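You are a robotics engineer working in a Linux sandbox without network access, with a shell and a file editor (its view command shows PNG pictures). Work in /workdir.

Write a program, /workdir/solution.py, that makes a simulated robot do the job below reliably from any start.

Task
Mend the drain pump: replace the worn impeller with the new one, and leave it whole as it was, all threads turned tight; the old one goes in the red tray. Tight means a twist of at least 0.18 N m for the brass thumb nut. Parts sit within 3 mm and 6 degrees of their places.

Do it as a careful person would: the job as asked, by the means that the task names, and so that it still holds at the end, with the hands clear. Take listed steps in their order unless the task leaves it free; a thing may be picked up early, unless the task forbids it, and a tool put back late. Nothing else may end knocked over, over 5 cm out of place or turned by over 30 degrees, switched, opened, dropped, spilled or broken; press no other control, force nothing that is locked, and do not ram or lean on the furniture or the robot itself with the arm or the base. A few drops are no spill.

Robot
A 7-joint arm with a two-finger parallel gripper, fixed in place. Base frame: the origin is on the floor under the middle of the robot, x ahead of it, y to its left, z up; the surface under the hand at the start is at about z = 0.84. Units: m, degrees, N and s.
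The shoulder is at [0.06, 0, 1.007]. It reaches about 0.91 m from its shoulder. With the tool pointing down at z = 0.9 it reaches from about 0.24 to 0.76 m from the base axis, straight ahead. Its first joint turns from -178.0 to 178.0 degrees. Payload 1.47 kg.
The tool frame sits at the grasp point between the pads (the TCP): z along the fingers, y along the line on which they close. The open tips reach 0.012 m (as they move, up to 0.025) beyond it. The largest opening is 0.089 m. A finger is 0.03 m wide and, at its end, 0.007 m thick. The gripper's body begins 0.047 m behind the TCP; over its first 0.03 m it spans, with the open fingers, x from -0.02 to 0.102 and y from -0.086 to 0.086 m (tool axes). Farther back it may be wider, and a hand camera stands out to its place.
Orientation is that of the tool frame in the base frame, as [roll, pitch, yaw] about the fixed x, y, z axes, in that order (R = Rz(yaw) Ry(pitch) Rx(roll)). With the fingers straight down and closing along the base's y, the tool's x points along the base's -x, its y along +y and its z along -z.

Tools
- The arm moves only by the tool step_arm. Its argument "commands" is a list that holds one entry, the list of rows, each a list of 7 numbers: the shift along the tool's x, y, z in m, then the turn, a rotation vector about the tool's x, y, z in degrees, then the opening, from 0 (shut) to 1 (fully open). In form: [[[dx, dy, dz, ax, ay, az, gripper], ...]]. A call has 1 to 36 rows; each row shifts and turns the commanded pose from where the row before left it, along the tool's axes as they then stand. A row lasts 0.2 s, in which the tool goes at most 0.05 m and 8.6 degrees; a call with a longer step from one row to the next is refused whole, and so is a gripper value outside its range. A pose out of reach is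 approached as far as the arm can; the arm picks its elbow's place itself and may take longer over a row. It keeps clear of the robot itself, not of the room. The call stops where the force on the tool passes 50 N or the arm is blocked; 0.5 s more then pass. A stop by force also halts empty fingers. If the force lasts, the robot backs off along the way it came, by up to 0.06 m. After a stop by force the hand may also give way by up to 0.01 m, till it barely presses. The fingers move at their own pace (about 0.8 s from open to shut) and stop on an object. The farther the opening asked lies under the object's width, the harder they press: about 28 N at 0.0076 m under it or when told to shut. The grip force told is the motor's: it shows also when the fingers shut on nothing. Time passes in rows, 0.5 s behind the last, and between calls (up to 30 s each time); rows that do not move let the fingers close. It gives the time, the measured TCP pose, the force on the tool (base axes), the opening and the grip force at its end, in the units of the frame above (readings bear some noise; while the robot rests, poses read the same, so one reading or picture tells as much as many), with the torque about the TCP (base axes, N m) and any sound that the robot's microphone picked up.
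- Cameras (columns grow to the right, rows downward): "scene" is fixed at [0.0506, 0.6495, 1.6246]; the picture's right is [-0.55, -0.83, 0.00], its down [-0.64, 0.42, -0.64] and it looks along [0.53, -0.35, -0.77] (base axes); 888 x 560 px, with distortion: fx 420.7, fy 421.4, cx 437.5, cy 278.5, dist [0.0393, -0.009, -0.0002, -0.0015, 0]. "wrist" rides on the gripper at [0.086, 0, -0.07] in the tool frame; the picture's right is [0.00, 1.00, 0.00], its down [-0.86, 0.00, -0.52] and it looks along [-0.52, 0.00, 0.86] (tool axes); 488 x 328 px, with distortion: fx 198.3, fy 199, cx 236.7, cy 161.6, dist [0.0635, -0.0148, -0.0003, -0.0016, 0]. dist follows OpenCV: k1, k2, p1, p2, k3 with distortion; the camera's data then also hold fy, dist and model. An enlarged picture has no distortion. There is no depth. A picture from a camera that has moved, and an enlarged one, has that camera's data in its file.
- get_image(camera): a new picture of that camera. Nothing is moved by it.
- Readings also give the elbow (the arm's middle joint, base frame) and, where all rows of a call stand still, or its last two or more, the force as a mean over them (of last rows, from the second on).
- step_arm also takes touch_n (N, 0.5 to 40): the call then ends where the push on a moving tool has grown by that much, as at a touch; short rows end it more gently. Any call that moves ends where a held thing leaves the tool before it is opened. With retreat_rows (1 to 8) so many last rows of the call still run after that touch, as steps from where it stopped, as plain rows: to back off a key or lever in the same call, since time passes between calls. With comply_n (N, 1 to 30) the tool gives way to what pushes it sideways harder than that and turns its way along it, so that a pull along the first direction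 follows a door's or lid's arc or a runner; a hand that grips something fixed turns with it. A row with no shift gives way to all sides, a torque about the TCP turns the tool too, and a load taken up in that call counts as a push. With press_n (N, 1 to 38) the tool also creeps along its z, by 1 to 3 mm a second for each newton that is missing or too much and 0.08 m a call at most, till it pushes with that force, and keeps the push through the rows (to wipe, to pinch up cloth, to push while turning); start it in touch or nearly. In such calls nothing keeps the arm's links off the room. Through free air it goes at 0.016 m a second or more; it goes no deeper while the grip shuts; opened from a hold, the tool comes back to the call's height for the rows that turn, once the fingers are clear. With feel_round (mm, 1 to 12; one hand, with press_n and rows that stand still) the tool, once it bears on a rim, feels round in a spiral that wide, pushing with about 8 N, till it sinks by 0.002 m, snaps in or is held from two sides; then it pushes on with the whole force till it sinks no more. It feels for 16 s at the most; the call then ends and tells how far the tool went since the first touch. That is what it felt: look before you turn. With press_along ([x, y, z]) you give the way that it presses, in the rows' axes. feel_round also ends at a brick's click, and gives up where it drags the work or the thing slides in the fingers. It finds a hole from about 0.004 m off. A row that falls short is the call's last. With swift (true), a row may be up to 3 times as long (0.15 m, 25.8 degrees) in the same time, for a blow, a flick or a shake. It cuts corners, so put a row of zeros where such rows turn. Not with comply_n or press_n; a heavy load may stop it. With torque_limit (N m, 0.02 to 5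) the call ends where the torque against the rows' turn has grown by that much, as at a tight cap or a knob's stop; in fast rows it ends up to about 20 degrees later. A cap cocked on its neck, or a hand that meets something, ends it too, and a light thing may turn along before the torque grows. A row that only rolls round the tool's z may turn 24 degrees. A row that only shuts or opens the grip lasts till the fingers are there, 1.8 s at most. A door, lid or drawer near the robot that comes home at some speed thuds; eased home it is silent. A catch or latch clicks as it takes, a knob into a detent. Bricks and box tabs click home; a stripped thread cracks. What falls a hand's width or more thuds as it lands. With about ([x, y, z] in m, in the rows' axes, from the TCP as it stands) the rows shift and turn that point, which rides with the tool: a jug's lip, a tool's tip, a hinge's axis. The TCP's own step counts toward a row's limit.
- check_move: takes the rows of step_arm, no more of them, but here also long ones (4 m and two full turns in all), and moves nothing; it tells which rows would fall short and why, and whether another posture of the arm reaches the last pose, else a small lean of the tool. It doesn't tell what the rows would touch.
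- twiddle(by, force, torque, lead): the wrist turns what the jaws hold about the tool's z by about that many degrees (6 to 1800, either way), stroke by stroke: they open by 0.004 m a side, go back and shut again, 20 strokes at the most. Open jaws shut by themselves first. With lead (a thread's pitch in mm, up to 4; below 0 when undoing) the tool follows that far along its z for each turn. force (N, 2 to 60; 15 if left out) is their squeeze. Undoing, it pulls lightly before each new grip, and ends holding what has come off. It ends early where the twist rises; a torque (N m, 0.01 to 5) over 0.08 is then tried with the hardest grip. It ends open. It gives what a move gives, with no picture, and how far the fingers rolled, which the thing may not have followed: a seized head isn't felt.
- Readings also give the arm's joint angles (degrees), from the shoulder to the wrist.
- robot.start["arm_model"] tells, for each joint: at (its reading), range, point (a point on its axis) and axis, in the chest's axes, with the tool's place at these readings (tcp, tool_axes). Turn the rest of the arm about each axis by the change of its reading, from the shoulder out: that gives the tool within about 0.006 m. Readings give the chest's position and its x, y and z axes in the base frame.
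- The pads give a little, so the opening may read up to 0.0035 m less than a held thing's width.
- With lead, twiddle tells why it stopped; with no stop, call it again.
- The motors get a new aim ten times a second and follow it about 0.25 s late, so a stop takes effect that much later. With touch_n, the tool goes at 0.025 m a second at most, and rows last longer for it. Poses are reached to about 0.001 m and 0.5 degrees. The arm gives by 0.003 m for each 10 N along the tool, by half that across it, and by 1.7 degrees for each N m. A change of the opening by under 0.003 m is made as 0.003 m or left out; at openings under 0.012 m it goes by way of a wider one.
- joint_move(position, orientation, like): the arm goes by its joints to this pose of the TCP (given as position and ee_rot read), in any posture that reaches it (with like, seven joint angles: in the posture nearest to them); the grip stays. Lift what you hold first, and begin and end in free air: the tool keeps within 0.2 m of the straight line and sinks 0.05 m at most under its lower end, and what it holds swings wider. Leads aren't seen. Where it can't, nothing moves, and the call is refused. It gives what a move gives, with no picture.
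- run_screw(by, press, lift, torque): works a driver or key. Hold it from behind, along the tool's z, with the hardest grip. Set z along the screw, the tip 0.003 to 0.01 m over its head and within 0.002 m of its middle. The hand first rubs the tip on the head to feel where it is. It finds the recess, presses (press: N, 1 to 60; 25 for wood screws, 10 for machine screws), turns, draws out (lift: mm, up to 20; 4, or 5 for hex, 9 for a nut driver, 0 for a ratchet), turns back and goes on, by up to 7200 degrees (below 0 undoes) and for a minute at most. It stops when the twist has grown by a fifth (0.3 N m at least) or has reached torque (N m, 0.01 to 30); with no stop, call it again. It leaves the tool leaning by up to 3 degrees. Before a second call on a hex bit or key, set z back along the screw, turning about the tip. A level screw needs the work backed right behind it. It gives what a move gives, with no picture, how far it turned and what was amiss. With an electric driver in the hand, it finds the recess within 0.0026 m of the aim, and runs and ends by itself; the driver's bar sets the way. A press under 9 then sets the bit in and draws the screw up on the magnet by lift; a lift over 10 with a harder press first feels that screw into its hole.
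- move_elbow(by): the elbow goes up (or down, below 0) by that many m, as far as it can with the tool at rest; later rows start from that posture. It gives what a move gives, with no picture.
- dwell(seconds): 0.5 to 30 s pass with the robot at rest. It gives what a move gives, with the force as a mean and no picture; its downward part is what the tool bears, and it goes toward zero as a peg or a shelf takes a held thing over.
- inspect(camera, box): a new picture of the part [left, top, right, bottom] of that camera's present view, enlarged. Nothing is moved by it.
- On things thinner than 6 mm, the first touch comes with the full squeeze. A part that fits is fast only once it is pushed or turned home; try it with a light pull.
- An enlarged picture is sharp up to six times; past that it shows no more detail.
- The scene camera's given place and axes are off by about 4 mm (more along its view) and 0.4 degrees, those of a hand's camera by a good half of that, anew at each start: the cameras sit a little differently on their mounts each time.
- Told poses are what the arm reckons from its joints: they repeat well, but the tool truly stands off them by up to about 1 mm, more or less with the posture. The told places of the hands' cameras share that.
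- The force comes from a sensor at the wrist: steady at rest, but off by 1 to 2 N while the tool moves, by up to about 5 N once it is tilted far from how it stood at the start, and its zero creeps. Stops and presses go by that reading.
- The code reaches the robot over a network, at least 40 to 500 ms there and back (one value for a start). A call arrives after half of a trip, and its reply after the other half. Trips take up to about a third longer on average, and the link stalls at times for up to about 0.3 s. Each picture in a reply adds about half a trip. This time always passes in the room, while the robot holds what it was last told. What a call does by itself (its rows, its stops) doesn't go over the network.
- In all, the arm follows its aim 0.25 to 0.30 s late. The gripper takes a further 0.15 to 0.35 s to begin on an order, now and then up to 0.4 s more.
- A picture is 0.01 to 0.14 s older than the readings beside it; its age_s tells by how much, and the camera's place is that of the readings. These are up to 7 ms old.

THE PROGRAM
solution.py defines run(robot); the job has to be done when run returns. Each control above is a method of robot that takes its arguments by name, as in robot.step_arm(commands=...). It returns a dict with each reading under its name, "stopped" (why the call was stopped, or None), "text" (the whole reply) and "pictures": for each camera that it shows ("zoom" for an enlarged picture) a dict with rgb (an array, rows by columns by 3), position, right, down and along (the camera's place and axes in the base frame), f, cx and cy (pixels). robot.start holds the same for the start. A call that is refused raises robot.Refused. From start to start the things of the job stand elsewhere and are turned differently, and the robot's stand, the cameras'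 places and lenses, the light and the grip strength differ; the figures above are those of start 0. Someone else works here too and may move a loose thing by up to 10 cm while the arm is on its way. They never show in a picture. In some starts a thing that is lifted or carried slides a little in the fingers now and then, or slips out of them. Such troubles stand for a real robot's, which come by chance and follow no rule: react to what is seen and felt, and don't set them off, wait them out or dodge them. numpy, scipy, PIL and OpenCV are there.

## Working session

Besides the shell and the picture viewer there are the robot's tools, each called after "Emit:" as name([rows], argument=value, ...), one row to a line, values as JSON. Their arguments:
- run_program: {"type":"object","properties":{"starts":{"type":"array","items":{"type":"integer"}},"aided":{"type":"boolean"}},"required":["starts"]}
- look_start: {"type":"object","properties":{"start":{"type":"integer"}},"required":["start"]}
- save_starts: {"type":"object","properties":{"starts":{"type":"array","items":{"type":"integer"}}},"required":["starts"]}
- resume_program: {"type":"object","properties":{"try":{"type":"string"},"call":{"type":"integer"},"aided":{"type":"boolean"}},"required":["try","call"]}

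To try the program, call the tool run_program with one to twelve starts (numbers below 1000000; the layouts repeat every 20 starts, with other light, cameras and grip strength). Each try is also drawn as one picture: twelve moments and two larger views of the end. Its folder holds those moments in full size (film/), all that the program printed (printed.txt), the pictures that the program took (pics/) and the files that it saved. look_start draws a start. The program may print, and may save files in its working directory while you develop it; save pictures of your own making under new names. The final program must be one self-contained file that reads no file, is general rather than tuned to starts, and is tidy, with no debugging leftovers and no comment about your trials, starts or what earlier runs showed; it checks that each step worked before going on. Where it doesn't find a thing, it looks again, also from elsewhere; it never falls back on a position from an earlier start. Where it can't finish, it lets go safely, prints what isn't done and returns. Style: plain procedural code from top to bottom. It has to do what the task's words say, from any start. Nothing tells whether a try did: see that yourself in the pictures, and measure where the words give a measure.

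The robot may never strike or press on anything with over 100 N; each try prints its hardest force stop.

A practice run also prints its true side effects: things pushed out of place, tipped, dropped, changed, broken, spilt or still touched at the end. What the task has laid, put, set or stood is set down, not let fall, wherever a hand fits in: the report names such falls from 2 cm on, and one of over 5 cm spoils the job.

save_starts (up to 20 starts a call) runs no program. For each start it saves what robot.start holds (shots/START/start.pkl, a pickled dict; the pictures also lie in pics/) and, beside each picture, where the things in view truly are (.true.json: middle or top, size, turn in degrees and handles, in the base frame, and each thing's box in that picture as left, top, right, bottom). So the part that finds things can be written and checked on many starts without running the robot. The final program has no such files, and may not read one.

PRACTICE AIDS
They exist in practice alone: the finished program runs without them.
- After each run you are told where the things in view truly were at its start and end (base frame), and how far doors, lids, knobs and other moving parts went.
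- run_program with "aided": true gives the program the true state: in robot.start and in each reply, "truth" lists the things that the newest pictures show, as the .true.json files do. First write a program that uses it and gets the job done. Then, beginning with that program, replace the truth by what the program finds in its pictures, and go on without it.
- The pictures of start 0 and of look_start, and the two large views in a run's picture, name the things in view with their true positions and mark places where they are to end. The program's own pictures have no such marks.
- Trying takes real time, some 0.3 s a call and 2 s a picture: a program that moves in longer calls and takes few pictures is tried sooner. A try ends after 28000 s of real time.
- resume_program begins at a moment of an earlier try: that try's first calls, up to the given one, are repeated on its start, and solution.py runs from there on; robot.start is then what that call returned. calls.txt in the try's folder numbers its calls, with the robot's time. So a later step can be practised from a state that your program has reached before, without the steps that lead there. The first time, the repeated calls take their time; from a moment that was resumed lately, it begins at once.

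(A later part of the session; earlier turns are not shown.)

```bash
cd /workdir/dev && cat p2_vision.py
```

```text
# ---------------------------------------------------------------- pictures

def view_of(picture, error=np.zeros(6), screens=()):
    """A picture with its camera; error is how the camera sits off its told pose, screens hide things."""
    told = np.eye(4)
    told[:3] = np.c_[picture['right'], picture['down'], picture['along'], picture['position']]
    told[:3, :3] = Rotation.from_matrix(told[:3, :3]).as_matrix()
    dist = picture.get('dist')
    return SimpleNamespace(rgb=cv2.GaussianBlur(picture['rgb'].astype(np.float32), (0, 0), 0.8),
                           told=told, camera=nudged(told, error), screens=list(screens),
                           f=np.array([picture['f'], picture.get('fy', picture['f'])]),
                           centre=np.array([picture['cx'], picture['cy']]),
                           dist=np.zeros(5) if dist is None else dist)


def project(view, points, camera=None):
    local = carry(np.linalg.inv(view.camera if camera is None else camera), points)
    x, y = [np.clip(local[..., k] / np.maximum(local[..., 2], 1e-3), -1.8, 1.8) for k in (0, 1)]
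    k1, k2, p1, p2, k3 = view.dist
    r2 = x * x + y * y
    gain = 1 + r2 * (k1 + r2 * (k2 + r2 * k3))
    return np.stack([x * gain + 2 * p1 * x * y + p2 * (r2 + 2 * x * x),
                     y * gain + 2 * p2 * x * y + p1 * (r2 + 2 * y * y)], -1) * view.f + view.centre


def sample(view, pixels):
    pixels = pixels.astype(np.float32)
    return cv2.remap(view.rgb, pixels[..., 0], pixels[..., 1], cv2.INTER_LINEAR, borderMode=cv2.BORDER_REPLICATE)


def framed(view, pixels):
    return np.all((pixels > 3) & (pixels < np.array(view.rgb.shape[1::-1]) - 4), -1)


def visible(view, points, solids=()):
    """Which points are in the picture, hidden neither by a screen nor by one of some more solids."""
    return framed(view, project(view, points)) & unhidden([*view.screens, *solids], points, view.camera[:3, 3])


def tint(rgb, colour):
    """1 where a pixel has the colour, fading to 0 beside it."""
    level = np.log(rgb + 4)
    red, blue = level[..., 0] - level[..., 1], level[..., 2] - level[..., 1]
    miss = np.max([colour[0] - red, red - colour[1], colour[2] - blue, blue - colour[3]], 0)
    return np.clip(1 - miss / 0.08, 0, 1) * (rgb.max(-1) > 25)


def painted(view, shape, T):
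    """The share of a shape's visible skin that has its colour."""
    skin = carry(T, shape.skin)
    skin = skin[visible(view, skin, [carry_solid(T, solid) for solid in shape.masks])]
    return tint(sample(view, project(view, skin)[None]), shape.colour).mean() if len(skin) else 0.0


def plan_view(view, centre, half, cell):
    """The picture laid flat at the centre's height: rows run along y, columns along x."""
    span = np.arange(-half, half + 1) * cell
    x, y = np.meshgrid(centre[0] + span, centre[1] + span)
    pixels = project(view, np.stack([x, y, np.full_like(x, centre[2])], -1))
    return sample(view, pixels), framed(view, pixels)


def gradients(rgb):
    return [cv2.Sobel(np.log(rgb + 30), cv2.CV_32F, k, 1 - k) / 8 for k in (1, 0)]


def search(view, shape, guess, reach, swing=180.0, count=1, cell=None):
    """The likeliest poses of a shape within reach (m) of a guess and within swing (degrees) about the vertical."""
    cell = cell or max(0.0007, shape.radius / 55, reach / 200)
    wide = reach > 0.03 or swing > 30
    points, ways = contour(shape, guess, guess[:3, 3] + [0, 0, 0.35] if wide else view.camera[:3, 3])
    seen = np.flatnonzero(wide | visible(view, carry(guess, points)))
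    seen = seen[::max(1, len(seen) // 130)]
    points, ways, skin = [p @ guess[:3, :3].T for p in (points[seen], ways[seen], shape.skin)]
    n, rim = int(reach / cell) + 1, int(np.linalg.norm(np.vstack([points, skin])[:, :2], axis=1).max() / cell) + 2
    edges, paint = {}, {}
    for level in {round(z / cell) for z in np.r_[points[:, 2], skin[:, 2]]}:
        rgb, valid = plan_view(view, guess[:3, 3] + [0, 0, level * cell], n + rim, cell)
        dx, dy = gradients(rgb)
        field = np.stack([(dx * dx - dy * dy).sum(-1), 2 * (dx * dy).sum(-1)], -1)
        field *= (valid / (np.linalg.norm(field, axis=-1) + 0.025 ** 2))[..., None]
        edges[level] = cv2.split(cv2.GaussianBlur(field, (0, 0), 0.8))
        paint[level] = (tint(rgb, shape.colour) * valid).astype(np.float32)

    def cells(turn, cloud):
        return (np.rint(carry(turn, cloud) / cell).astype(int) + [rim, rim, 0]).tolist()

    if lean_of(guess) < 10:
        swing = min(swing, shape.period / 2)
    size = 2 * n + 1
    best, best_yaw = np.full((size, size), -1.0, np.float32), np.zeros((size, size))
    for yaw in np.linspace(-swing, swing, 2 * int(swing / np.degrees(2 * cell / shape.radius)) + 1):
        turn, score = pose(yaw=yaw), np.zeros_like(best)
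        for (j, i, level), (a, b, _) in zip(cells(turn, points), carry(turn, ways).tolist()):
            for layer, weight in zip(edges[level], (b * b - a * a, -2 * a * b)):
                cv2.scaleAdd(layer[i:i + size, j:j + size], weight / len(points), score, score)
        for j, i, level in cells(turn, skin):
            cv2.scaleAdd(paint[level][i:i + size, j:j + size], 0.5 / len(skin), score, score)
        best_yaw[score > best] = yaw
        best = np.maximum(best, score)
    found = []
    for _ in range(count):
        i, j = np.unravel_index(best.argmax(), best.shape)
        found.append(pose(guess[:3, 3] + [(j - n) * cell, (i - n) * cell, 0], best_yaw[i, j]) @ pose(-guess[:3, 3]) @ guess)
        best[max(0, i - 10):i + 11, max(0, j - 10):j + 11] = -1
    return found


def edges_near(view, shape, T, reach):
    """For each visible point of the outline, the picture's edges that cross its normal within reach."""
    points, ways = contour(shape, T, view.camera[:3, 3])
    seen = visible(view, carry(T, points))
    points, ways = points[seen], ways[seen]
    if len(points) < 20:
        return None
    pixels = project(view, carry(T, points))
    way = project(view, carry(T, points + 1e-4 * ways)) - pixels
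    way /= np.linalg.norm(way, axis=1)[:, None] + 1e-12
    normal = way[:, ::-1] * [1, -1]
    scale = view.f[0] / np.linalg.norm(carry(T, points.mean(0)) - view.camera[:3, 3])
    offsets = np.arange(-int(2 * reach * scale) - 6, int(2 * reach * scale) + 7) / 2
    across = pixels[:, None] + normal[:, None] * offsets[:, None]
    profile = np.log(np.mean([sample(view, across + s * way[:, None]) for s in (-1.5, 0, 1.5)], 0) + 30)
    slope = np.linalg.norm(profile[:, 3:] - profile[:, :-3], axis=-1) / 1.5
    left, middle, right = slope[:, :-2], slope[:, 1:-1], slope[:, 2:]
    peak = (middle > left) & (middle >= right)
    places = offsets[2:-3] + 0.25 + 0.25 * (left - right) / np.minimum(left - 2 * middle + right, -1e-9) * peak
    return SimpleNamespace(view=view, points=points, pixels=pixels, normal=normal, scale=scale,
                           places=places, strength=peak * middle ** 2 / (middle ** 2 + 0.035 ** 2))


def fit(views, shape, T, freedom, reach=0.002, error=None):
    """Pulls a shape's outline onto the edges in some views, from up to reach (m) away.

    With error, the camera's error is fitted too. Gives the pose, the share of the outline
    that met an edge, and that error."""
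    spread = np.r_[freedom, [] if error is None else [0.003] * 3 + [0.006] * 3]
    state = np.r_[np.zeros(6), [] if error is None else error]

    def misses(found, s):
        cameras = [e.view.camera if error is None else nudged(e.view.told, s[6:]) for e in found]
        moved = nudged(T, s[:6])
        return [((project(e.view, carry(moved, e.points), camera) - e.pixels) * e.normal).sum(1)
                for e, camera in zip(found, cameras)]

    for span in (reach, reach / 2, reach / 4, 0.0):
        if error is not None:
            for view in views:
                view.camera = nudged(view.told, state[6:])
        found = [e for view in views if (e := edges_near(view, shape, nudged(T, state[:6]), 2 * span + 0.0005))]
        if not found:
            return T, 0.0, error
        here = np.concatenate(misses(found, state))
        slopes = np.stack([np.concatenate(misses(found, state + 1e-5 * unit)) - here
                           for unit in np.eye(len(state))], 1) / 1e-5
        for _ in range(5):
            gaps, weights = [], []
            for e, at in zip(found, misses(found, state)):
                gap = e.places - at[:, None]
                pull = e.strength * np.exp(-0.5 * (gap / max(0.7, e.scale * max(0.6 * span, 0.00025))) ** 2)
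                pick = np.arange(len(at)), pull.argmax(1)
                gaps.append(gap[pick])
                weights.append(pull[pick])
            weighted = slopes.T * np.concatenate(weights) / 4
            state = state + np.linalg.solve(weighted @ slopes + np.diag(spread ** -2.0),
                                            weighted @ np.concatenate(gaps) - state / spread ** 2)
    return nudged(T, state[:6]), np.mean(np.concatenate(weights) > 0.2), state[6:]


def ranked(views, shape, fits):
    """The poses of some fits that the views bear out, the one that explains most first."""
    merits = []
    for T, share, _ in fits:
        shown = [visible(view, carry(T, contour(shape, T, view.camera[:3, 3])[0])).sum() for view in views]
        paint = np.average([painted(view, shape, T) for view in views], weights=np.add(shown, 1e-6))
        if share > 0.55 and paint > 0.5:
            merits.append(((share - 0.35) * sum(shown) * paint, T))
    return [T for _, T in sorted(merits, key=lambda m: -m[0])]


def glimpses(view, shape, place, reach):
    """Poses at which a view seems to show a thing, however it lies, within reach of a place on its support."""
    starts = [T for lie in lies(shape)
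              for T in search(view, shape, pose(place) @ lie, reach, count=2, cell=shape.radius / 35 + reach / 150)]
    return ranked([view], shape, [fit([view], shape, T, LOOSE, 0.005) for T in starts])
```

```bash
cd /workdir/dev && cat p3_arm.py
```

```text
# ---------------------------------------------------------------- the arm

arm = SimpleNamespace()  # the last readings, the pose last asked for, the camera's error, what is held
job = SimpleNamespace()  # the pump's pose and the parts

WIDE = 0.089     # largest opening
TRAVEL = 0.18    # height of the TCP over the bench at which it passes over the pump
HIGH = 0.22      # the same, for a tilted hand
PLAY = 0.012     # how much wider than a fallen part the fingers open
WRIST = 158.0    # the last joint is used up to this angle, either way
GIVE = 0.0003    # how far the arm gives along the tool, m per N
PITCH = 0.001    # of the studs' thread
TIGHT = 0.28     # twist to reach on a nut, N m


def note(reply):
    arm.tool = pose(reply['position'])
    arm.tool[:3, :3] = Rotation.from_euler('xyz', reply['ee_rot'], degrees=True).as_matrix()
    arm.wrist, arm.width = reply['joint angles'][6], reply['grip_width']
    arm.force, arm.twist = np.array(reply['wrist_force']), reply['torque'][2]


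def pointing_down(position, heading):
    """A tool pose; at heading 180 the camera is ahead of the fingers, at 90 it is to their right."""
    return pose(position, heading) @ np.diag([-1.0, 1, -1, 1])


def bearing(T):
    x, y = T[:2, 3] - arm.shoulder[:2]
    return np.degrees(np.arctan2(y, x))


def within_reach(T):
    """T, or the pose nearest to it at its height that a tool pointing down reaches."""
    way = T[:2, 3] - arm.shoulder[:2]
    farthest = 0.076 + np.sqrt(0.635 ** 2 - (T[2, 3] + 0.247 - arm.shoulder[2]) ** 2)
    distance = np.linalg.norm(way)
    return pose([*way * (np.clip(distance, 0.21, farthest) / distance - 1), 0]) @ T


def wrist_for(T):
    return wrap(180 - yaw_of(T) + bearing(T))


def tip_reach(width):
    """How far the finger tips stand beyond the TCP at this opening."""
    return float(np.interp(width, [0, 0.015, 0.03, 0.045, 0.06, 0.075, WIDE],
                           [0.0242, 0.025, 0.0249, 0.0235, 0.0208, 0.0173, 0.0121]))


def rows_of(moves):
    return [[*map(float, m[:3]), *map(float, np.degrees(m[3:])), arm.opening / WIDE] for m in moves]


def step(moves, **options):
    """Runs shifts and turns along the tool's axes, one a row; tells whether a stop cut them short."""
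    for first in range(0, len(moves), 36):
        batch = moves[first:first + 36]
        reply = arm.robot.step_arm(commands=[rows_of(batch)], **options)
        note(reply)
        for move in batch:
            arm.aim = nudged(arm.aim, move)
        slack = between(arm.tool, arm.aim)
        astray = np.linalg.norm(slack[:3]) > 0.0015 or np.linalg.norm(slack[3:]) > 0.015
        if reply['stopped'] or (astray and np.linalg.norm(arm.force) < 3):
            arm.aim = arm.tool
        if arm.held and arm.width < arm.held_width - 0.004:
            part, arm.held = arm.held, None
            if not part.mounted:
                part.pose, part.astray = arm.tool @ arm.grasp, True
            raise Trouble(f'the {part.name} slipped out of the fingers')
        if reply['stopped']:
            return True
    return False


def glide(goal, stride=0.04, **options):
    """Takes the tool straight to a pose, turning the way the wrist allows; tells whether it was stopped."""
    start = arm.aim
    turn = arm.wrist - wrist_for(goal) + wrap(bearing(goal) - bearing(start))
    turn += wrap(yaw_of(goal) - yaw_of(start) - turn)
    lean = between(pose(yaw=turn) @ start, goal) * [0, 0, 0, 1, 1, 1]
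    way = goal[:3, 3] - start[:3, 3]
    n = int(max(np.linalg.norm(way) / stride, (abs(turn) + np.degrees(np.linalg.norm(lean))) / 8)) + 1
    path = [nudged(pose(yaw=turn * k / n) @ start, lean * k / n) for k in range(n + 1)]
    for k, T in enumerate(path):
        T[:3, 3] = start[:3, 3] + way * k / n
    return step([between(A, B) for A, B in zip(path, path[1:])], **options)


def move(goal, stride=0.04, **options):
    """A glide that has to arrive."""
    if glide(goal, stride, **options):
        raise Trouble('the hand met something on its way')
    if np.linalg.norm(arm.tool[:3, 3] - goal[:3, 3]) > 0.008:
        raise Trouble('a place is out of reach')


def lift(height, stride=0.04, **options):
    """Takes the tool up (down, below 0) from where it is aimed; tells whether it was stopped."""
    n = int(abs(height) / stride) + 1
    return step([np.r_[arm.aim[2, :3] * height / n, 0, 0, 0]] * n, **options)


def sink(height, force):
    """Lowers the tool to a height, or till something bears it; mere rubbing only holds it up for a moment."""
    for _ in range(6):
        before = arm.tool[2, 3]
        if not lift(height - arm.aim[2, 3], 0.0015, touch_n=force) or before - arm.tool[2, 3] < 0.001:
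            return


def press(force):
    """Presses down on what the tool touches, using the arm's give as a spring."""
    idle = arm.force[2]
    for _ in range(6):
        missing = force - (arm.force[2] - idle)
        if missing < 3 or lift(-min(missing, 20) * GIVE, 0.0015):
            return


def settle(goal, tolerance=0.00035):
    """Brings the tool onto a nearby pose more exactly than a single move does."""
    move(goal, 0.004)
    for _ in range(6):
        miss = between(arm.tool, goal)
        if np.linalg.norm(miss * [1, 1, 0.3, 0.05, 0.05, 0.05]) < tolerance:
            return
        step([0.7 * miss])


def rise(height=TRAVEL):
    """Takes the tool up to a height over the bench."""
    missing = job.pump[2, 3] + height - arm.aim[2, 3]
    if missing > 0.004 and glide(within_reach(raised(arm.aim, missing)), 0.025):
        raise Trouble('the hand caught on something while rising')


def travel(T, heading, height=TRAVEL):
    rise()
    move(within_reach(pointing_down([*T[:2, 3], job.pump[2, 3] + height], heading)), 0.02 if arm.held else 0.04)


def roll(angle, stride=23.5, lead=0.0, **options):
    """Turns the tool about its axis (tightening, above 0), following a thread; tells whether it was stopped."""
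    n = int(abs(angle) / stride) + 1
    return step([np.array([0, 0, lead * angle / 360, 0, 0, np.radians(angle)]) / n] * n, **options)


def set_opening(width):
    if width > 0:
        arm.held = None
    if width != arm.opening:
        arm.opening = width
        step([np.zeros(6)])


# ---------------------------------------------------------------- looking

def finger_solids():
    end, half = tip_reach(arm.width) + 0.001, arm.width / 2
    return [carry_solid(arm.tool, np.array([[1, 0, 0, 0.016], [-1, 0, 0, 0.016], [0, 0, 1, end],
                                            [0, -side, 0, 0.0008 - half], [0, side, 0.5, half + 0.008 + 0.5 * end]]))
            for side in (-1, 1)]


def look(points, margin, past_held=True):
    """A picture by the hand's camera, enlarged to what lies within margin (m) of some points."""
    corners = points[:, None] + margin * np.array([[1, 0, 0], [-1, 0, 0], [0, 1, 0], [0, -1, 0]])
    size = np.array(arm.lens.rgb.shape[1::-1])
    pixels = project(arm.lens, corners.reshape(-1, 3), arm.tool @ arm.mount)
    middle = np.clip((pixels.min(0) + pixels.max(0)) / 2, 40, size - 40)
    low, high = np.clip(pixels.min(0), 0, middle - 40), np.clip(pixels.max(0), middle + 40, size)
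    picture = arm.robot.inspect(camera='wrist', box=[int(v) for v in (*low, *high)])['pictures']['zoom']
    screens = finger_solids()
    if arm.held and past_held:
        screens += [carry_solid(arm.tool @ arm.grasp, solid) for solid in arm.held.shape.solids]
    return view_of(picture, arm.error, screens)


def confirmed(view, shape, T, share):
    return share > 0.6 and painted(view, shape, T) > 0.3


def recognise(view, shape, guess, reach, swing):
    """The pose of an upright thing near a guess, or None; it keeps its height unless that is plainly off."""
    fits = [(start, *fit([view], shape, start, UPRIGHT)[:2]) for start in (guess, search(view, shape, guess, reach, swing)[0])]
    start, T, share = max(fits, key=lambda f: f[2])
    if abs(T[2, 3] - guess[2, 3]) < 0.0045:
        T, share, _ = fit([view], shape, start, LEVEL)
    return T if confirmed(view, shape, T, share) else None


def measure(shape, guess, reach=0.008, swing=10.0):
    return recognise(look(carry(guess, shape.points), reach), shape, guess, reach, swing)


def examine(shape, guess):
    """Goes over a place and looks for a thing there."""
    travel(guess, pick_heading(guess, facing(90), 15, facing(90)))
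    return measure(shape, guess, 0.025, 180)


def sightings(view, shape, guess, reach):
    """Poses within reach of a guess at which a picture seems to show a thing, the likeliest first."""
    fits = [fit([view], shape, T, UPRIGHT, 0.004)[:2] for T in search(view, shape, guess, reach, count=4)]
    fits.sort(key=lambda f: -f[1] - painted(view, shape, f[0]))
    return [raised(T, guess[2, 3] - T[2, 3]) for T, share in fits if confirmed(view, shape, T, share + 0.05)]


def stations(near):
    """Places on the bench from which to look for a thing, the nearest first."""
    grid = [job.pump @ pose([x, y, 0]) for x in (-0.2, 0.02, 0.2) for y in (-0.22, 0, 0.22)]
    return sorted([pose([*near[:2, 3], job.pump[2, 3]])] + grid, key=lambda T: apart(T, near))


def overlook(station):
    travel(station, bearing(station) + 180, 0.28)
    return look(station[None, :3, 3], 0.16)


def find(name, shape, guess):
    """Looks for an upright thing where it should be, then round there, then over the whole work place."""
    T = examine(shape, guess)
    if T is not None:
        return T
    for station in stations(guess):
        for sighting in sightings(overlook(station), shape, station, 0.14):
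            T = examine(shape, sighting)
            if T is not None:
                return T
    raise Trouble(f'the {name} is nowhere to be seen')


def facing(heading):
    """A heading given along the pump's axes, in the base frame."""
    return yaw_of(job.pump) + heading


def pump_shape():
    return assembly([(MOTOR, pose())] + [(p.shape, p.seat) for p in job.parts if p.mounted and p is not arm.held])


def keep_pump(T):
    """Takes over a new pose of the pump, which stays level on the bench and faces the way it did."""
    if T is None:
        raise Trouble('the pump is not where it was')
    x, y, _ = carry(T, [0, 0, 0.1])
    job.pump = pose([x, y, job.pump[2, 3]], facing(wrap(yaw_of(T) - facing(0), 180)))


def visit_pump():
    keep_pump(find('pump', pump_shape(), job.pump))


@cache
def hand_points(opening):
    """Points on the hand and the wrist, in the tool frame."""
    end, half = tip_reach(opening), opening / 2
    fingers = [(x, side * (half + out), end - up) for x in np.linspace(-0.015, 0.015, 5) for side in (-1, 1)
               for up in np.arange(0, 0.05, 0.008) for out in (0, 0.008 + 0.45 * up)]
    knuckles = product((-0.015, 0, 0.015), (-half - 0.043, half + 0.043), (-0.041, -0.06))
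    body = [(side * (0.022 + 0.3 * up), y, -0.047 - up) for up in (0, 0.02, 0.05) for side in (-1, 0, 1)
            for y in np.linspace(-0.056, 0.056, 9)]
    camera = product((0.05, 0.07, 0.088, 0.106), (-0.02, 0, 0.02), (-0.058, -0.09))
    wrist = [(0.055 * np.cos(a), 0.055 * np.sin(a), z) for a in np.arange(12) * np.pi / 6 for z in (-0.13, -0.18, -0.24)]
    return np.array([*fingers, *knuckles, *body, *camera, *wrist])


def room_for(tool, part, opening):
    """How far the hand, coming down to this pose for a part, stays from the other things.

    There is no room where the hand has failed before."""
    if any(np.linalg.norm(between(tool, T) * [1, 1, 1, 0.04, 0.04, 0.04]) < 0.015 for T in job.failed):
        return 0.0
    points = carry(tool, hand_points(opening))
    others = [(p.shape, p.pose) for p in job.parts if not p.mounted and not p.astray and p is not part]
    others += [(pump_shape(), raised(job.pump, 0.003)), (TRAY, job.tray)]
    return min(outside(carry_solid(T, solid)[:-1], points).min() for shape, T in others for solid in shape.solids)


def pick_heading(T, heading, period, liked, part=None):
    """Of the headings a period apart, the one nearest the liked one that the wrist reaches and that leaves room."""
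    def cost(option):
        tool = pointing_down(T[:3, 3] + [0, 0, part.grip if part else 0], option)
        squeeze = max(0.0, 0.008 - room_for(tool, part, part.opening)) if part else 0.0
        return abs(wrap(option - liked)) + 1e4 * (abs(wrist_for(tool)) > WRIST + 8) + 5e4 * squeeze

    return min(heading + np.arange(0, 360, period), key=cost)


def free_spot(part):
    """Looks at the bench round a part's parking place and gives the nearest bare spot."""
    wanted = job.pump @ pose([*part.parking, 0])
    stand = wanted @ pose([0.05, 0, 0])
    travel(stand, pick_heading(stand, facing(0), 90, facing(90)))
    view = look(wanted[None, :3, 3], 0.16)
    centre, cell, half = wanted[:3, 3], 0.002, 90
    rgb, valid = plan_view(view, centre, half, cell)
    busy = np.linalg.norm(np.dstack(gradients(rgb)), axis=-1) > 0.06
    x, y = np.meshgrid(*[np.arange(-half, half + 1) * cell] * 2)
    cells = np.c_[x.ravel(), y.ravel(), np.zeros(x.size)] + centre
    seen = valid.ravel() & unhidden(view.screens, cells, view.camera[:3, 3])
    seen = cv2.erode(seen.reshape(x.shape).astype(np.uint8), np.ones((9, 9))).ravel() > 0
    clutter = np.where(seen, busy.ravel(), 0.004)
    for other in job.parts:
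        if not other.mounted and other is not part:
            clutter[np.linalg.norm(cells - other.pose[:3, 3], axis=1) < min(0.03, other.shape.radius + 0.005)] = 1

    def cost(spot):
        local = np.abs(carry(np.linalg.inv(spot), cells))
        under = (local[:, 0] < part.opening / 2 + 0.02) & (local[:, 1] < part.shape.radius + 0.012)
        room = room_for(pointing_down(spot[:3, 3] + [0, 0, part.grip], facing(90)), part, part.opening)
        return clutter[under].mean() + 0.1 * apart(spot, wanted) + (room < 0.012) + 10 * apart(spot, within_reach(raised(spot, 0.1)))

    return min([wanted @ pose([dx, dy, 0]) for dx in (-0.02, 0, 0.02, 0.04, 0.06) for dy in np.arange(-5, 6) * 0.02], key=cost)
```

```bash
cd /workdir/dev && sed -n 1,420p p4_job.py
```

```text
# ---------------------------------------------------------------- a part that has fallen or been moved

RELEASES = [tilted(pointing_down([0, 0, 0], 0), x, y) for x in range(-40, 41, 5) for y in range(-45, 61, 5)]
UPS = np.array(RELEASES)[:, 2, :3].T


def middle_of(part, T):
    return T @ pose([0, 0, part.shape.points[:, 2].max() / 2])


def is_twin(part, T):
    """Whether what was seen at T is the other nut."""
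    return any(p.shape is part.shape and p is not part and not p.mounted and apart(T, p.pose) < 0.015
               for p in job.parts)


def pump_solids():
    return [carry_solid(job.pump, solid) for solid in pump_shape().solids]


def scrutinise(part, guess, level):
    """Looks from three sides how a part lies near a guess; gives its pose, or None."""
    shape, middle, solids, views = part.shape, middle_of(part, guess), pump_solids(), []
    outward = np.degrees(np.arctan2(*(middle - job.pump)[1::-1, 3]))
    for side in outward + np.array([-95, 0, 95]):
        stand = pose(middle[:3, 3], side) @ pose([0.09, 0, 0])
        travel(stand, pick_heading(stand, side + 180, 15, side + 180), HIGH)
        views.append(look(middle[None, :3, 3], shape.radius + 0.02))
        views[-1].screens += solids
    fits = []
    for view in views:
        for T in glimpses(view, shape, [*middle[:2, 3], level], 0.02)[:12]:
            ray = T[:3, 3] - view.camera[:3, 3]
            for depth in (-0.05, 0, 0.05):
                rough = fit(views, shape, pose(depth * ray) @ T, LOOSE, 0.006)[0]
                fits.append(fit(views, shape, rough, LOOSE))
    for T in ranked(views, shape, fits):
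        points = carry(T, shape.points)
        sunk = max(job.pump[2, 3] - points[:, 2].min(), *[-outside(solid, points).min() for solid in solids])
        if sunk < 0.0045:
            flipped = part is job.plate and T[2, 2] < 0
            return tilted(T @ pose([0, 0, 0.006]), 0, 180) if flipped else T
    return None


def hunt(part):
    """Finds a part however it lies, on the bench or on the pump."""
    seat = job.pump @ part.seat
    places = [raised(T, 0.005) for T in stations(part.pose)] + [seat, raised(seat, part.entry)]
    for place in sorted(places, key=lambda T: apart(T, part.pose) - 0.01 * (T[2, 3] >= seat[2, 3])):
        view, tried = overlook(place), []
        view.screens += pump_solids()
        for guess in glimpses(view, part.shape, place[:3, 3], 0.14):
            if len(tried) < 2 and not is_twin(part, guess) and all(apart(guess, T) > 0.03 for T in tried):
                tried.append(guess)
                T = scrutinise(part, guess, place[2, 3])
                if T is not None and not is_twin(part, T):
                    return T
    raise Trouble(f'the {part.name} is nowhere to be seen')


def release_costs(part, grasp, opening, shifts=np.zeros((1, 3))):
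    """For each of RELEASES, how far the part is from upright, how the hand leans and how far it hangs below the part.

    There is one row for each shift of the part in the fingers."""
    hand = hand_points(opening)
    lowest = (hand @ UPS - 0.01 * (hand[:, 2:] < -0.04)).min(0)
    hanging = (carry(grasp, part.shape.points[::3]) @ UPS).min(0) + shifts @ UPS - lowest
    tilt, lean = np.degrees(np.arccos(np.clip([grasp[:3, 2] @ UPS, -UPS[2]], -1, 1)))
    return tilt + 0.3 * lean + 3000 * np.maximum(hanging, 0)


def grasps(part, T):
    """Tool poses that get a part lying at T between the fingers, with its width there; the best come first."""
    if part.shape.period == 0:
        T = T @ pose(yaw=np.degrees(np.arctan2(-T[2, 0], T[2, 1])))
    spots = np.array([(x, 0, depth) for x in np.arange(-4, 5) * 0.003 for depth in (0.003, 0.006, 0.01)])
    options = []
    for (grip, width), pitch, spin, skew in product(part.grips, range(0, 360, 10), (0, 180), (0, -15, 15)):
        way = tilted(T @ tilted(grip, 0, pitch) @ pose(yaw=spin), skew, 0)
        if way[2, 2] > -0.47:
            continue
        way = backed(way, tip_reach(width) - width / 2 * abs(np.sin(np.radians(skew))))
        lowest = carry(way, hand_points(width + PLAY))[:, 2].min() + spots @ way[2, :3]
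        costs = release_costs(part, np.linalg.inv(way) @ T, width + PLAY, -spots).min(1)
        costs += 0.3 * lean_of(way) + abs(skew) + 0.03 * abs(wrist_for(way)) + 200 * np.linalg.norm(grip[:2, 3])
        costs += 400 * abs(spots[:, 0]) - 1000 * spots[:, 2]
        options += [(costs[k], way @ pose(spots[k]), width) for k in np.flatnonzero(lowest > job.pump[2, 3] + 0.0018)]
    solids = [carry_solid(T, solid) for solid in part.shape.solids]
    for _, tool, width in sorted(options, key=lambda option: option[0]):
        if min(outside(solid, carry(tool, hand_points(width + PLAY))).min() for solid in solids) > 0.002:
            yield tool, width


def releases(part, grasp, opening, spot):
    """Tool poses that set a held part down on a spot, as upright as can be and lengthwise to the pump."""
    for k in np.argsort(release_costs(part, grasp, opening)[0]):
        options = []
        for heading in range(0, 360, 15):
            tool = pose(yaw=heading) @ RELEASES[k]
            T = tool @ grasp
            foot = [*middle_of(part, T)[:2, 3], carry(T, part.shape.points)[:, 2].min()]
            askew = abs(T[:3, 1 if part.shape.radius > 0.03 else 2] @ job.pump[:3, 0])
            options.append((askew + abs(wrist_for(tool)) / 1000, pose(spot[:3, 3] - foot) @ tool))
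        yield from (tool for _, tool in sorted(options, key=lambda option: option[0]))


def lean_in(tool, part, opening, short):
    """Brings the tilted hand down to a way short of a pose, if it has room there and the arm reaches it."""
    before = backed(tool, short)
    stretch = np.linalg.norm(backed(tool, 0.247)[:3, 3] - arm.shoulder)
    if not 0.27 < stretch < 0.69 or abs(wrist_for(pose(tool[:3, 3], yaw_of(tool)))) > 150:
        return False
    if min(room_for(T, part, opening) for T in (tool, before)) < 0.0018:
        return False
    travel(before, yaw_of(tool), HIGH)
    path = [arm.aim, pose(arm.aim[:3, 3] - tool[:3, 3]) @ tool, raised(before, 0.02), tool]
    rows = rows_of([between(A, B) for A, B in zip(path, path[1:])])
    if 'short' in arm.robot.check_move(commands=[rows])['text']:
        job.failed.append(tool)
        return False
    move(path[1])
    move(path[2], touch_n=6)
    return True


def let_go():
    """Lowers the held part till something bears it, opens the fingers and draws them back."""
    part = arm.held
    sink(arm.tool[2, 3] - carry(arm.tool @ arm.grasp, part.shape.points)[:, 2].min() + job.pump[2, 3] - 0.008, 3)
    part.pose, part.astray = arm.tool @ arm.grasp, True
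    set_opening(arm.width + PLAY)
    glide(backed(arm.aim, 0.04), touch_n=6)


def stand_up(part, T):
    """Picks a part up as it lies and sets it down on a free spot, as nearly upright as the hand can turn it."""
    spot = free_spot(part)
    for tool, width in grasps(part, T):
        if lean_in(tool, part, width + PLAY, 0.025):
            break
    else:
        raise Trouble(f'the hand cannot get at the {part.name}')
    job.failed.append(tool)
    set_opening(width + PLAY)
    move(backed(tool, 0.025), touch_n=4)
    glide(tool, 0.002, touch_n=3)
    if np.linalg.norm(arm.tool[:3, 3] - tool[:3, 3]) > 0.003:
        raise Trouble(f'the fingers do not get round the {part.name}')
    shut_on(part, width, width + PLAY)
    arm.grasp = np.linalg.inv(arm.tool) @ T
    move(backed(tool, 0.025), touch_n=12)
    move(raised(arm.aim, 0.05), touch_n=12)
    job.failed.pop()
    rise(HIGH)
    for goal in releases(part, arm.grasp, width + PLAY, spot):
        if lean_in(goal, part, width + PLAY, 0.0):
            break
    let_go()


def recover(part):
    """Sees to it that a part stands on its seat, or upright on the bench with room for the hand."""
    for _ in range(6):
        if arm.held:
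            let_go()
        rise(HIGH)
        set_opening(WIDE)
        T = part.pose = hunt(part)
        upright = T[2, 2] > 0.995
        part.mounted = upright and apart(T, job.pump @ part.seat) < 0.004
        if upright and not part.mounted and T[2, 3] < job.pump[2, 3] + 0.0025:
            part.pose = pose([*T[:2, 3], job.pump[2, 3]], yaw_of(T))
            part.astray = room_for(hand_over(part, part.pose), part, part.opening) < 0.004
        if part.mounted or not part.astray:
            part.astray = False
            return
        stand_up(part, T)
    raise Trouble(f'the {part.name} does not get upright')


# ---------------------------------------------------------------- taking, carrying and fitting a part

def locate(part):
    """Finds a part from above, upright on the pump or on the bench."""
    if part.mounted:
        visit_pump()
        part.pose = job.pump @ part.seat
        T = measure(part.shape, part.pose, 0.006, 180)
    else:
        T = examine(part.shape, part.pose)
    if T is None or is_twin(part, T):
        part.mounted, part.astray = False, True
        raise Trouble(f'the {part.name} is not where it was')
    part.pose = T
    return T


def hand_over(part, T):
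    """The tool pose at which the hand takes an upright part."""
    wanted = facing(90) if part.shape.period == 0 else yaw_of(T) + part.heading
    heading = pick_heading(T, wanted, part.period, facing(part.heading + 10), None if part.mounted else part)
    return pointing_down(T[:3, 3] + [0, 0, part.grip], heading)


def approach(part):
    """Brings the open fingers round a part, looking on the way; gives the part's pose."""
    T = locate(part)
    heading = yaw_of(hand_over(part, T))
    offset = heading - yaw_of(T)

    def hand_at(height):
        return pointing_down(T[:3, 3] + [0, 0, part.grip + height], yaw_of(T) + offset if part.shape.period else heading)

    if not part.mounted:
        part.astray = True
        job.failed.append(hand_at(0))
    set_opening(part.opening)
    travel(T, heading)
    views = []
    for height in (0.06, 0.03, 0.0):
        if height < 0.05 or not part.mounted:
            move(hand_at(height), touch_n=5)
            views.append(look(carry(T, part.shape.points), 0.008))
            before, T = T, recognise(views[-1], part.shape, T, 0.008, 10)
            if T is None or (height == 0 and apart(T, before) > 0.004):
                raise Trouble(f'the {part.name} is not where it was')
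    from_all, share, _ = fit(views, part.shape, T, UPRIGHT)
    if share > 0.6 and abs(from_all[2, 3] - T[2, 3]) > 0.0018:
        T = from_all
    settle(hand_at(0))
    return T


def shut_on(part, width, opening):
    set_opening(0)
    if not width - 0.004 < arm.width < opening - 0.003:
        set_opening(opening)
        raise Trouble(f'the fingers did not close on the {part.name}')
    arm.held, arm.held_width = part, arm.width


def clasp(part):
    """Grips a part and notes how it lies between the fingers."""
    T = approach(part)
    shut_on(part, part.width, part.opening)
    if not part.mounted:
        part.astray = False
        job.failed.pop()
    closer, share, _ = fit([look(carry(T, part.shape.points), 0.006, past_held=False)], part.shape, T, LEVEL)
    T = closer if share > 0.6 else T
    arm.grasp = arm.first_grasp = np.linalg.inv(arm.tool) @ T
    if part.mounted:
        part.seat = pose(part.seat[:3, 3], yaw_of(T) - yaw_of(job.pump))


def check_grasp():
    """Looks how the held part lies in the fingers now; tells whether it is still gripped well."""
    shape, before = arm.held.shape, arm.tool @ arm.grasp
    view = look(carry(before, shape.points), 0.01, past_held=False)
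    T, share = max([fit([view], shape, start, FREE, 0.003)[:2] for start in (before, search(view, shape, before, 0.012, 12)[0])],
                   key=lambda f: f[1])
    if share < 0.6:
        return False
    arm.grasp = np.linalg.inv(arm.tool) @ T
    slide = between(arm.first_grasp, arm.grasp)
    if np.linalg.norm(slide[:3]) > 0.003 or np.linalg.norm(slide[3:5]) > 0.09:
        return False
    if shape.radius < 0.03:
        arm.grasp = np.linalg.inv(arm.tool) @ fit([view], shape, arm.tool @ arm.first_grasp, LEVEL)[0]
        return apart(arm.grasp, arm.first_grasp) < 0.001
    return True


def tool_for(goal, liked=90):
    """The tool pose that holds the part at a goal, or at one that looks the same."""
    offset = yaw_of(arm.grasp)
    period = arm.held.shape.period
    heading = pick_heading(goal, yaw_of(goal) + offset, period, facing(liked)) if period else facing(liked)
    tool = pose(goal[:3, 3], heading - offset) @ np.linalg.inv(arm.grasp)
    if arm.held.shape.radius > 0.03 and lean_of(tool) < 6:
        return tool
    tool = pointing_down([0, 0, 0], heading)
    return pose(goal[:3, 3] - carry(tool, arm.grasp[:3, 3])) @ tool


def foot_height():
    return (arm.tool @ arm.grasp)[2, 3]


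def set_down(goal, liked=90):
    """Lowers the held part onto a surface till it touches, lets go and looks that it stands there."""
    part = arm.held
    travel(goal, yaw_of(tool_for(goal, liked)))
    move(tool_for(raised(goal, 0.03), liked), touch_n=4)
    check_grasp()
    move(tool_for(raised(goal, 0.008), liked), 0.004, touch_n=3)
    if not lift(-0.018, 0.0015, touch_n=2.5):
        raise Trouble(f'nothing takes the weight of the {part.name}')
    T = arm.tool @ arm.grasp
    part.pose = pose([*T[:2, 3], goal[2, 3]], yaw_of(T))
    set_opening(part.opening)
    lift(0.035, touch_n=6)
    T = measure(part.shape, part.pose)
    if T is None:
        part.astray = True
        raise Trouble(f'the {part.name} does not stand where it was put')
    part.pose = T


def take(part):
    """Takes a part off the pump or off the bench, unless it is in the hand."""
    if part.astray:
        recover(part)
    if arm.held is part:
        return
    if part.mounted and part.shape is NUT:
        unscrew(part)
    else:
        clasp(part)
    if part.mounted and part.top:
        lift(0.02, 0.002, touch_n=40)
    if lift(part.entry + 0.008 if part.mounted else 0.03, 0.004, touch_n=10):
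        set_opening(part.opening)
        raise Trouble(f'the {part.name} does not come away')
    part.mounted, part.pose = False, arm.tool @ arm.grasp


def park(part):
    if part.astray:
        recover(part)
    if part.mounted or arm.held:
        spot = free_spot(part)
        take(part)
        set_down(spot)


def offer(part):
    """Holds a part just over its studs or shaft and looks at both; gives the pose from which to lower it.

    Each new try at a fit starts a little elsewhere."""
    for _ in range(4):
        take(part)
        visit_pump()
        move(tool_for(job.pump @ raised(part.seat, part.entry + 0.008), part.heading), touch_n=4)
        keep_pump(measure(pump_shape(), job.pump))
        if check_grasp():
            break
        set_down(free_spot(part))
    else:
        raise Trouble(f'the {part.name} keeps sliding in the fingers')
    aside = pose(yaw=137.5 * part.tries)[:2, 0] * 0.0005 * np.sqrt(max(0, part.tries - 1))
    part.tries += 1
    return job.pump @ pose([*aside, part.entry + 0.0025]) @ part.seat


def over_seat(part):
    """How far the held part's foot is above its seat."""
    return foot_height() - (job.pump @ part.seat)[2, 3]


def check_seated(part):
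    """Lets go of a part on the pump and looks that it lies on its seat."""
    part.mounted = True
    set_opening(part.opening)
    lift(0.035, touch_n=6)
    seat = job.pump @ part.seat
    T = measure(part.shape, seat)
    if T is None or np.linalg.norm(T[:3, 3] - seat[:3, 3]) > 0.003:
        raise Trouble(f'the {part.name} does not lie on its seat')


def slide_on(part):
    """Slides the chamber, the plate or the cover down over both studs."""
    settle(tool_for(offer(part)))
    sink(arm.tool[2, 3] - over_seat(part) - 0.004, 4)
    if over_seat(part) > 0.002:
        lift(part.entry + 0.008 - over_seat(part), 0.004, touch_n=10)
        raise Trouble(f'the {part.name} does not slide down the studs')
    check_seated(part)


def push_on(part):
    """Pushes the impeller or the cap onto the shaft, then presses it home with the finger tips."""
    settle(tool_for(offer(part), part.heading))
    sink(arm.tool[2, 3] - over_seat(part) + part.entry - 0.005, 4)
    if over_seat(part) > part.entry - 0.002 and part.entry > 0.01:
        lift(0.008)
        raise Trouble(f'the {part.name} missed the shaft')
    lift(-0.004 - over_seat(part), 0.0015, touch_n=16)
    part.mounted = True
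    set_opening(part.opening)
    top = (job.pump @ part.seat)[2, 3] + part.top
    lift(top + 0.05 - arm.tool[2, 3], touch_n=6)
    set_opening(part.straddle)
    settle(pointing_down([*job.pump[:2, 3], top + 0.05], yaw_of(arm.tool)), 0.0007)
    lift(-0.03, 0.002, touch_n=3)
    press(40)
    proud = arm.tool[2, 3] - tip_reach(part.straddle) - top
    lift(top + 0.05 - arm.aim[2, 3])
    if proud > 0.0015:
        raise Trouble(f'the {part.name} does not go home')
    check_seated(part)


# ---------------------------------------------------------------- the nuts

def regrip(nut, wrist):
    """Opens the fingers round a nut on its stud, turns the wrist to an angle and grips again."""
    set_opening(nut.opening)
    roll(wrist - arm.wrist)
    T = job.pump @ raised(nut.seat, nut.undone)
    settle(pointing_down(T[:3, 3] + [0, 0, nut.grip], yaw_of(arm.aim)), 0.0008)
    arm.idle_force, arm.idle_twist = arm.force, arm.twist
    shut_on(nut, nut.width, nut.opening)
    arm.grasp = arm.first_grasp = np.linalg.inv(arm.tool) @ T


def turn_nut(nut, angle, stride=23.5, **options):
    """Turns the gripped nut along its thread; tells whether the twist stopped it."""
```

```bash
cd /workdir/dev && sed -n '421,$p' p4_job.py
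```

```text
    wrist = arm.wrist
    stopped = roll(angle, stride, PITCH, **options)
    nut.undone = max(0.0, nut.undone - PITCH * (arm.wrist - wrist) / 360)
    return stopped


def on_thread():
    """Pulls lightly at the gripped nut; tells whether the thread holds it."""
    for _ in range(3):
        step([np.array([0, 0, -0.0018, 0, 0, 0]), np.zeros(6), np.zeros(6)])
        if arm.force[2] < arm.idle_force[2] - 2.5:
            return True
    return False


def reach_nut(nut):
    """Brings the open fingers round a nut on its stud and notes how far it stands off its seat."""
    nut.undone = max(0.0, approach(nut)[2, 3] - (job.pump @ nut.seat)[2, 3])


def unscrew(nut):
    reach_nut(nut)
    for _ in range(12):
        regrip(nut, WRIST)
        turn_nut(nut, -2 * WRIST)
        if not on_thread():
            return
    raise Trouble(f'the {nut.name} does not come off')


def start_nut(nut):
    """Sets a nut on its stud and turns it till the thread has caught."""
    goal = raised(offer(nut), 0.003)
    roll(-WRIST - arm.wrist)
    settle(tool_for(goal, yaw_of(arm.aim) - yaw_of(job.pump)))
    arm.idle_force = arm.force
    if not lift(-0.013, 0.001, touch_n=2.5):
        raise Trouble(f'the {nut.name} missed its stud')
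    nut.undone = over_seat(nut)
    lift(-0.0007)
    turn_nut(nut, WRIST - arm.wrist, torque_limit=0.1)
    if not on_thread():
        raise Trouble(f'the {nut.name} did not catch the thread')
    nut.mounted = True


def screw_on(nut):
    if nut.mounted:
        reach_nut(nut)
    if not nut.mounted or nut.undone > 0.003:
        start_nut(nut)
    for _ in range(12):
        regrip(nut, -WRIST)
        if turn_nut(nut, 2 * WRIST, torque_limit=0.1):
            return check_seated(nut)
    raise Trouble(f'the {nut.name} turns without end')


def tighten(nut):
    """Turns a nut on in small steps, reading the twist at rest after each."""
    if not nut.mounted:
        screw_on(nut)
    reach_nut(nut)
    regrip(nut, 0.0)
    most = 0.0
    while most < TIGHT and arm.wrist < 140:
        turn_nut(nut, 3.0)
        most = max(most, arm.twist - arm.idle_twist)
    if most < 0.8 * TIGHT:
        raise Trouble(f'the {nut.name} does not get tight')
    check_seated(nut)


# ---------------------------------------------------------------- the job

def across(heights, width, every=180):
    """Grips through a part's axis at some heights (mm), one for each so many degrees round it."""
    return [(pose([0, 0, z / 1000], yaw + 90), width / 1000) for z in heights for yaw in range(0, 180, every)]


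def ends(z, y, width):
    """Grips across a part's two ends (mm)."""
    return [(pose(np.array([0, side * y, z]) / 1000, 90), width / 1000) for side in (-1, 1)]


def pinches(x, y, height):
    """Grips on a part's two faces, at either side and at either end (mm)."""
    places = [(x, 0), (-x, 0), (0, y), (0, -y)]
    return [(tilted(pose(np.array([*xy, height / 2]) / 1000), 90, 0), height / 1000) for xy in places]


def part_of(name, shape, seat, entry, parking, grip, opening, width, grips, heading=90, period=180, **more):
    """seat: its foot in the pump's frame; entry: height over the seat at which it meets its studs or shaft;
    parking: where it waits, in the pump's frame; grip: height of the TCP over its foot; opening and width: of
    the fingers round it and on it; grips: other places to hold it by; heading and period: how the hand may
    stand to it; top and straddle, for a push fit: its height, and the opening with which the tips press on it."""
    part = SimpleNamespace(name=name, shape=shape, seat=pose(seat), entry=entry, parking=parking, grip=grip,
                           opening=opening, width=width, grips=grips, heading=heading, period=period,
                           top=None, straddle=None, mounted=True, astray=False, pose=None, tries=0, undone=0.0)
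    vars(part).update(more)
    return part


def begin(robot):
    """Reads the start and lists the parts."""
    arm.robot, arm.held, arm.opening, arm.error = robot, None, WIDE, np.zeros(6)
    note(robot.start)
    arm.aim = arm.tool
    arm.shoulder = np.add(robot.start['chest position'], robot.start['arm_model']['point'][0])
    arm.lens = view_of(robot.start['pictures']['wrist'])
    arm.mount = np.linalg.inv(arm.tool) @ arm.lens.told
    job.pump, job.failed = pose([0.5, 0, 0.84]), []
    job.nuts = [part_of(f'{side} nut', NUT, (0, y, 0.123), 0.009, (-0.14, 1.5 * y), 0.033, 0.037, 0.0263,
                        across((12.5, 17.5), 26.3, 30) + across((3, 7), 16, 30), period=15)
                for side, y in (('left', 0.048), ('right', -0.048))]
    job.cover = part_of('cover', COVER, (0, 0, 0.117), 0.012, (-0.225, -0.14), 0.035, 0.036, 0.022,
                        across((15, 21), 22, 30) + across((1, 5), 54) + ends(5, 47, 24) + pinches(23, 52, 6))
    job.plate = part_of('wear plate', PLATE, (0, 0, 0.111), 0.018, (-0.225, 0), 0.0222, 0.07, 0.058,
                        across((5,), 58) + ends(5, 47, 27) + pinches(25, 54, 6))
    job.chamber = part_of('chamber', CHAMBER, (0, 0, 0.084), 0.045, (-0.225, 0.145), 0.03, 0.07, 0.056,
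                          across((6, 13, 21), 56) + ends(13, 48, 16) + pinches(24, 50, 27))
    job.cap = part_of('cap', CAP, (0, 0, 0.098), 0.006, (-0.14, 0), 0.0267, 0.03, 0.016,
                      across((3, 6, 9), 16, 30), period=15, top=0.012, straddle=0.0)
    vanes = across((6, 12), 36, 90) + across((1.5,), 36, 15)
    job.worn = part_of('worn impeller', WORN, (0, 0, 0.081), 0.022, (-0.14, -0.14), 0.0288, 0.05, 0.036,
                       vanes, top=0.016)
    job.new = part_of('new impeller', NEW, (0, 0, 0.081), 0.022, (-0.14, 0.14), 0.03, 0.046, 0.0275,
                      vanes, 135, 90, top=0.016, straddle=0.013, mounted=False)
    job.parts = [*job.nuts, job.cover, job.plate, job.chamber, job.cap, job.worn, job.new]


def spot_pump():
    """Finds the pump in the scene camera's picture, or else with the hand's camera from high up."""
    shape, bench = pump_shape(), job.pump[2, 3]
    view = view_of(arm.robot.get_image(camera='scene')['pictures']['scene'])
    yield from sightings(view, shape, pose([0.5, 0, bench]), 0.42)
    for side in (0, 35, -35, 70, -70):
        station = pose(yaw=side) @ pose([0.55, 0, bench])
        travel(station, side + 180, 0.38)
        yield from sightings(look(station[None, :3, 3], 0.3), shape, station, 0.22)


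def survey():
    """Finds the pump, feels its height, and learns from three sides how the hand's camera sits."""
    shape = pump_shape()
    for T in spot_pump():
        T = pose(T[:3, 3], bearing(T) + wrap(yaw_of(T) - bearing(T), 180))
        above = within_reach(pointing_down(T[:3, 3] + [0, 0, 0.3], yaw_of(T) + 180))
        try:
            note(arm.robot.joint_move(position=[float(v) for v in above[:3, 3]],
                                      orientation=[float(v) for v in Rotation.from_matrix(above[:3, :3]).as_euler('xyz', degrees=True)],
                                      like=[float(bearing(T)), 10, 0, 90, 0, 90, float(wrist_for(above))]))
            arm.aim = arm.tool
        except arm.robot.Refused:
            move(above)
        found = measure(shape, T, 0.04)
        if found is not None:
            break
    else:
        raise Trouble('the pump is nowhere to be seen')
    job.pump = found
    set_opening(0)
    boss = job.pump[2, 3] + 0.143 + tip_reach(0)
    move(pointing_down([*job.pump[:2, 3], boss + 0.025], facing(180)), touch_n=4)
    if not lift(-0.045, 0.0015, touch_n=2.5):
        raise Trouble('the pump is not where it was')
    job.pump = raised(job.pump, arm.tool[2, 3] - boss)
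    rise()
    set_opening(WIDE)
    views = []
    for heading, height in ((180, 0.26), (270, TRAVEL), (180, TRAVEL), (90, TRAVEL)):
        travel(job.pump, facing(heading), height)
        views.append(look(carry(job.pump, shape.points), 0.008))
    T, error = job.pump, arm.error
    for reach in (0.006, 0.002):
        T, share, error = fit(views, shape, T, LEVEL, reach, error)
    if share < 0.6:
        raise Trouble('the pictures of the pump do not agree')
    job.pump, arm.error = T, error
    job.new.pose = job.pump @ pose([0, 0.2, 0.004])
    job.tray = find('red tray', TRAY, job.pump @ pose([-0.03, -0.2, 0]))


def discard(part):
    """Sets the worn impeller down in the red tray."""
    take(part)
    job.tray = find('red tray', TRAY, job.tray)
    set_down(raised(job.tray, 0.004), 180)
    if apart(part.pose, job.tray) > 0.03:
        raise Trouble(f'the {part.name} is not in the tray')


def fit_impeller(part):
    part.seat = job.worn.seat
    push_on(part)


def withdraw():
    """Takes the hand clear and looks that the pump is whole."""
    set_opening(WIDE)
    visit_pump()
    travel(job.pump, facing(180), 0.32)


def attempt(action, *things):
    """Does a step, and after trouble does it again; tells whether it got done."""
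    for _ in range(10):
        try:
            action(*things)
            return True
        except (Trouble, arm.robot.Refused) as trouble:
            print(f'Trouble: {trouble}.')
    return False


def give_up():
    """Puts down what is held and takes the hand clear."""
    if arm.held and not arm.held.mounted:
        attempt(park, arm.held)
    set_opening(WIDE)
    attempt(rise)


def run(robot):
    begin(robot)
    steps = [('find the pump', survey)]
    steps += [(f'take off the {part.name}', park, part) for part in (*job.nuts, job.cover, job.plate, job.chamber, job.cap)]
    steps += [('put the worn impeller in the red tray', discard, job.worn),
              ('fit the new impeller', fit_impeller, job.new),
              ('push on the cap', push_on, job.cap)]
    steps += [(f'put back the {part.name}', slide_on, part) for part in (job.chamber, job.plate, job.cover)]
    steps += [(f'screw on the {nut.name}', screw_on, nut) for nut in job.nuts]
    steps += [(f'tighten the {nut.name}', tighten, nut) for nut in job.nuts]
    steps += [('check the pump', withdraw)]
    for done, (_, action, *things) in enumerate(steps):
        if not attempt(action, *things):
            give_up()
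            print('Not done: ' + '; '.join(words for words, *_ in steps[done:]) + '.')
            return
    print('The pump is mended.')
```

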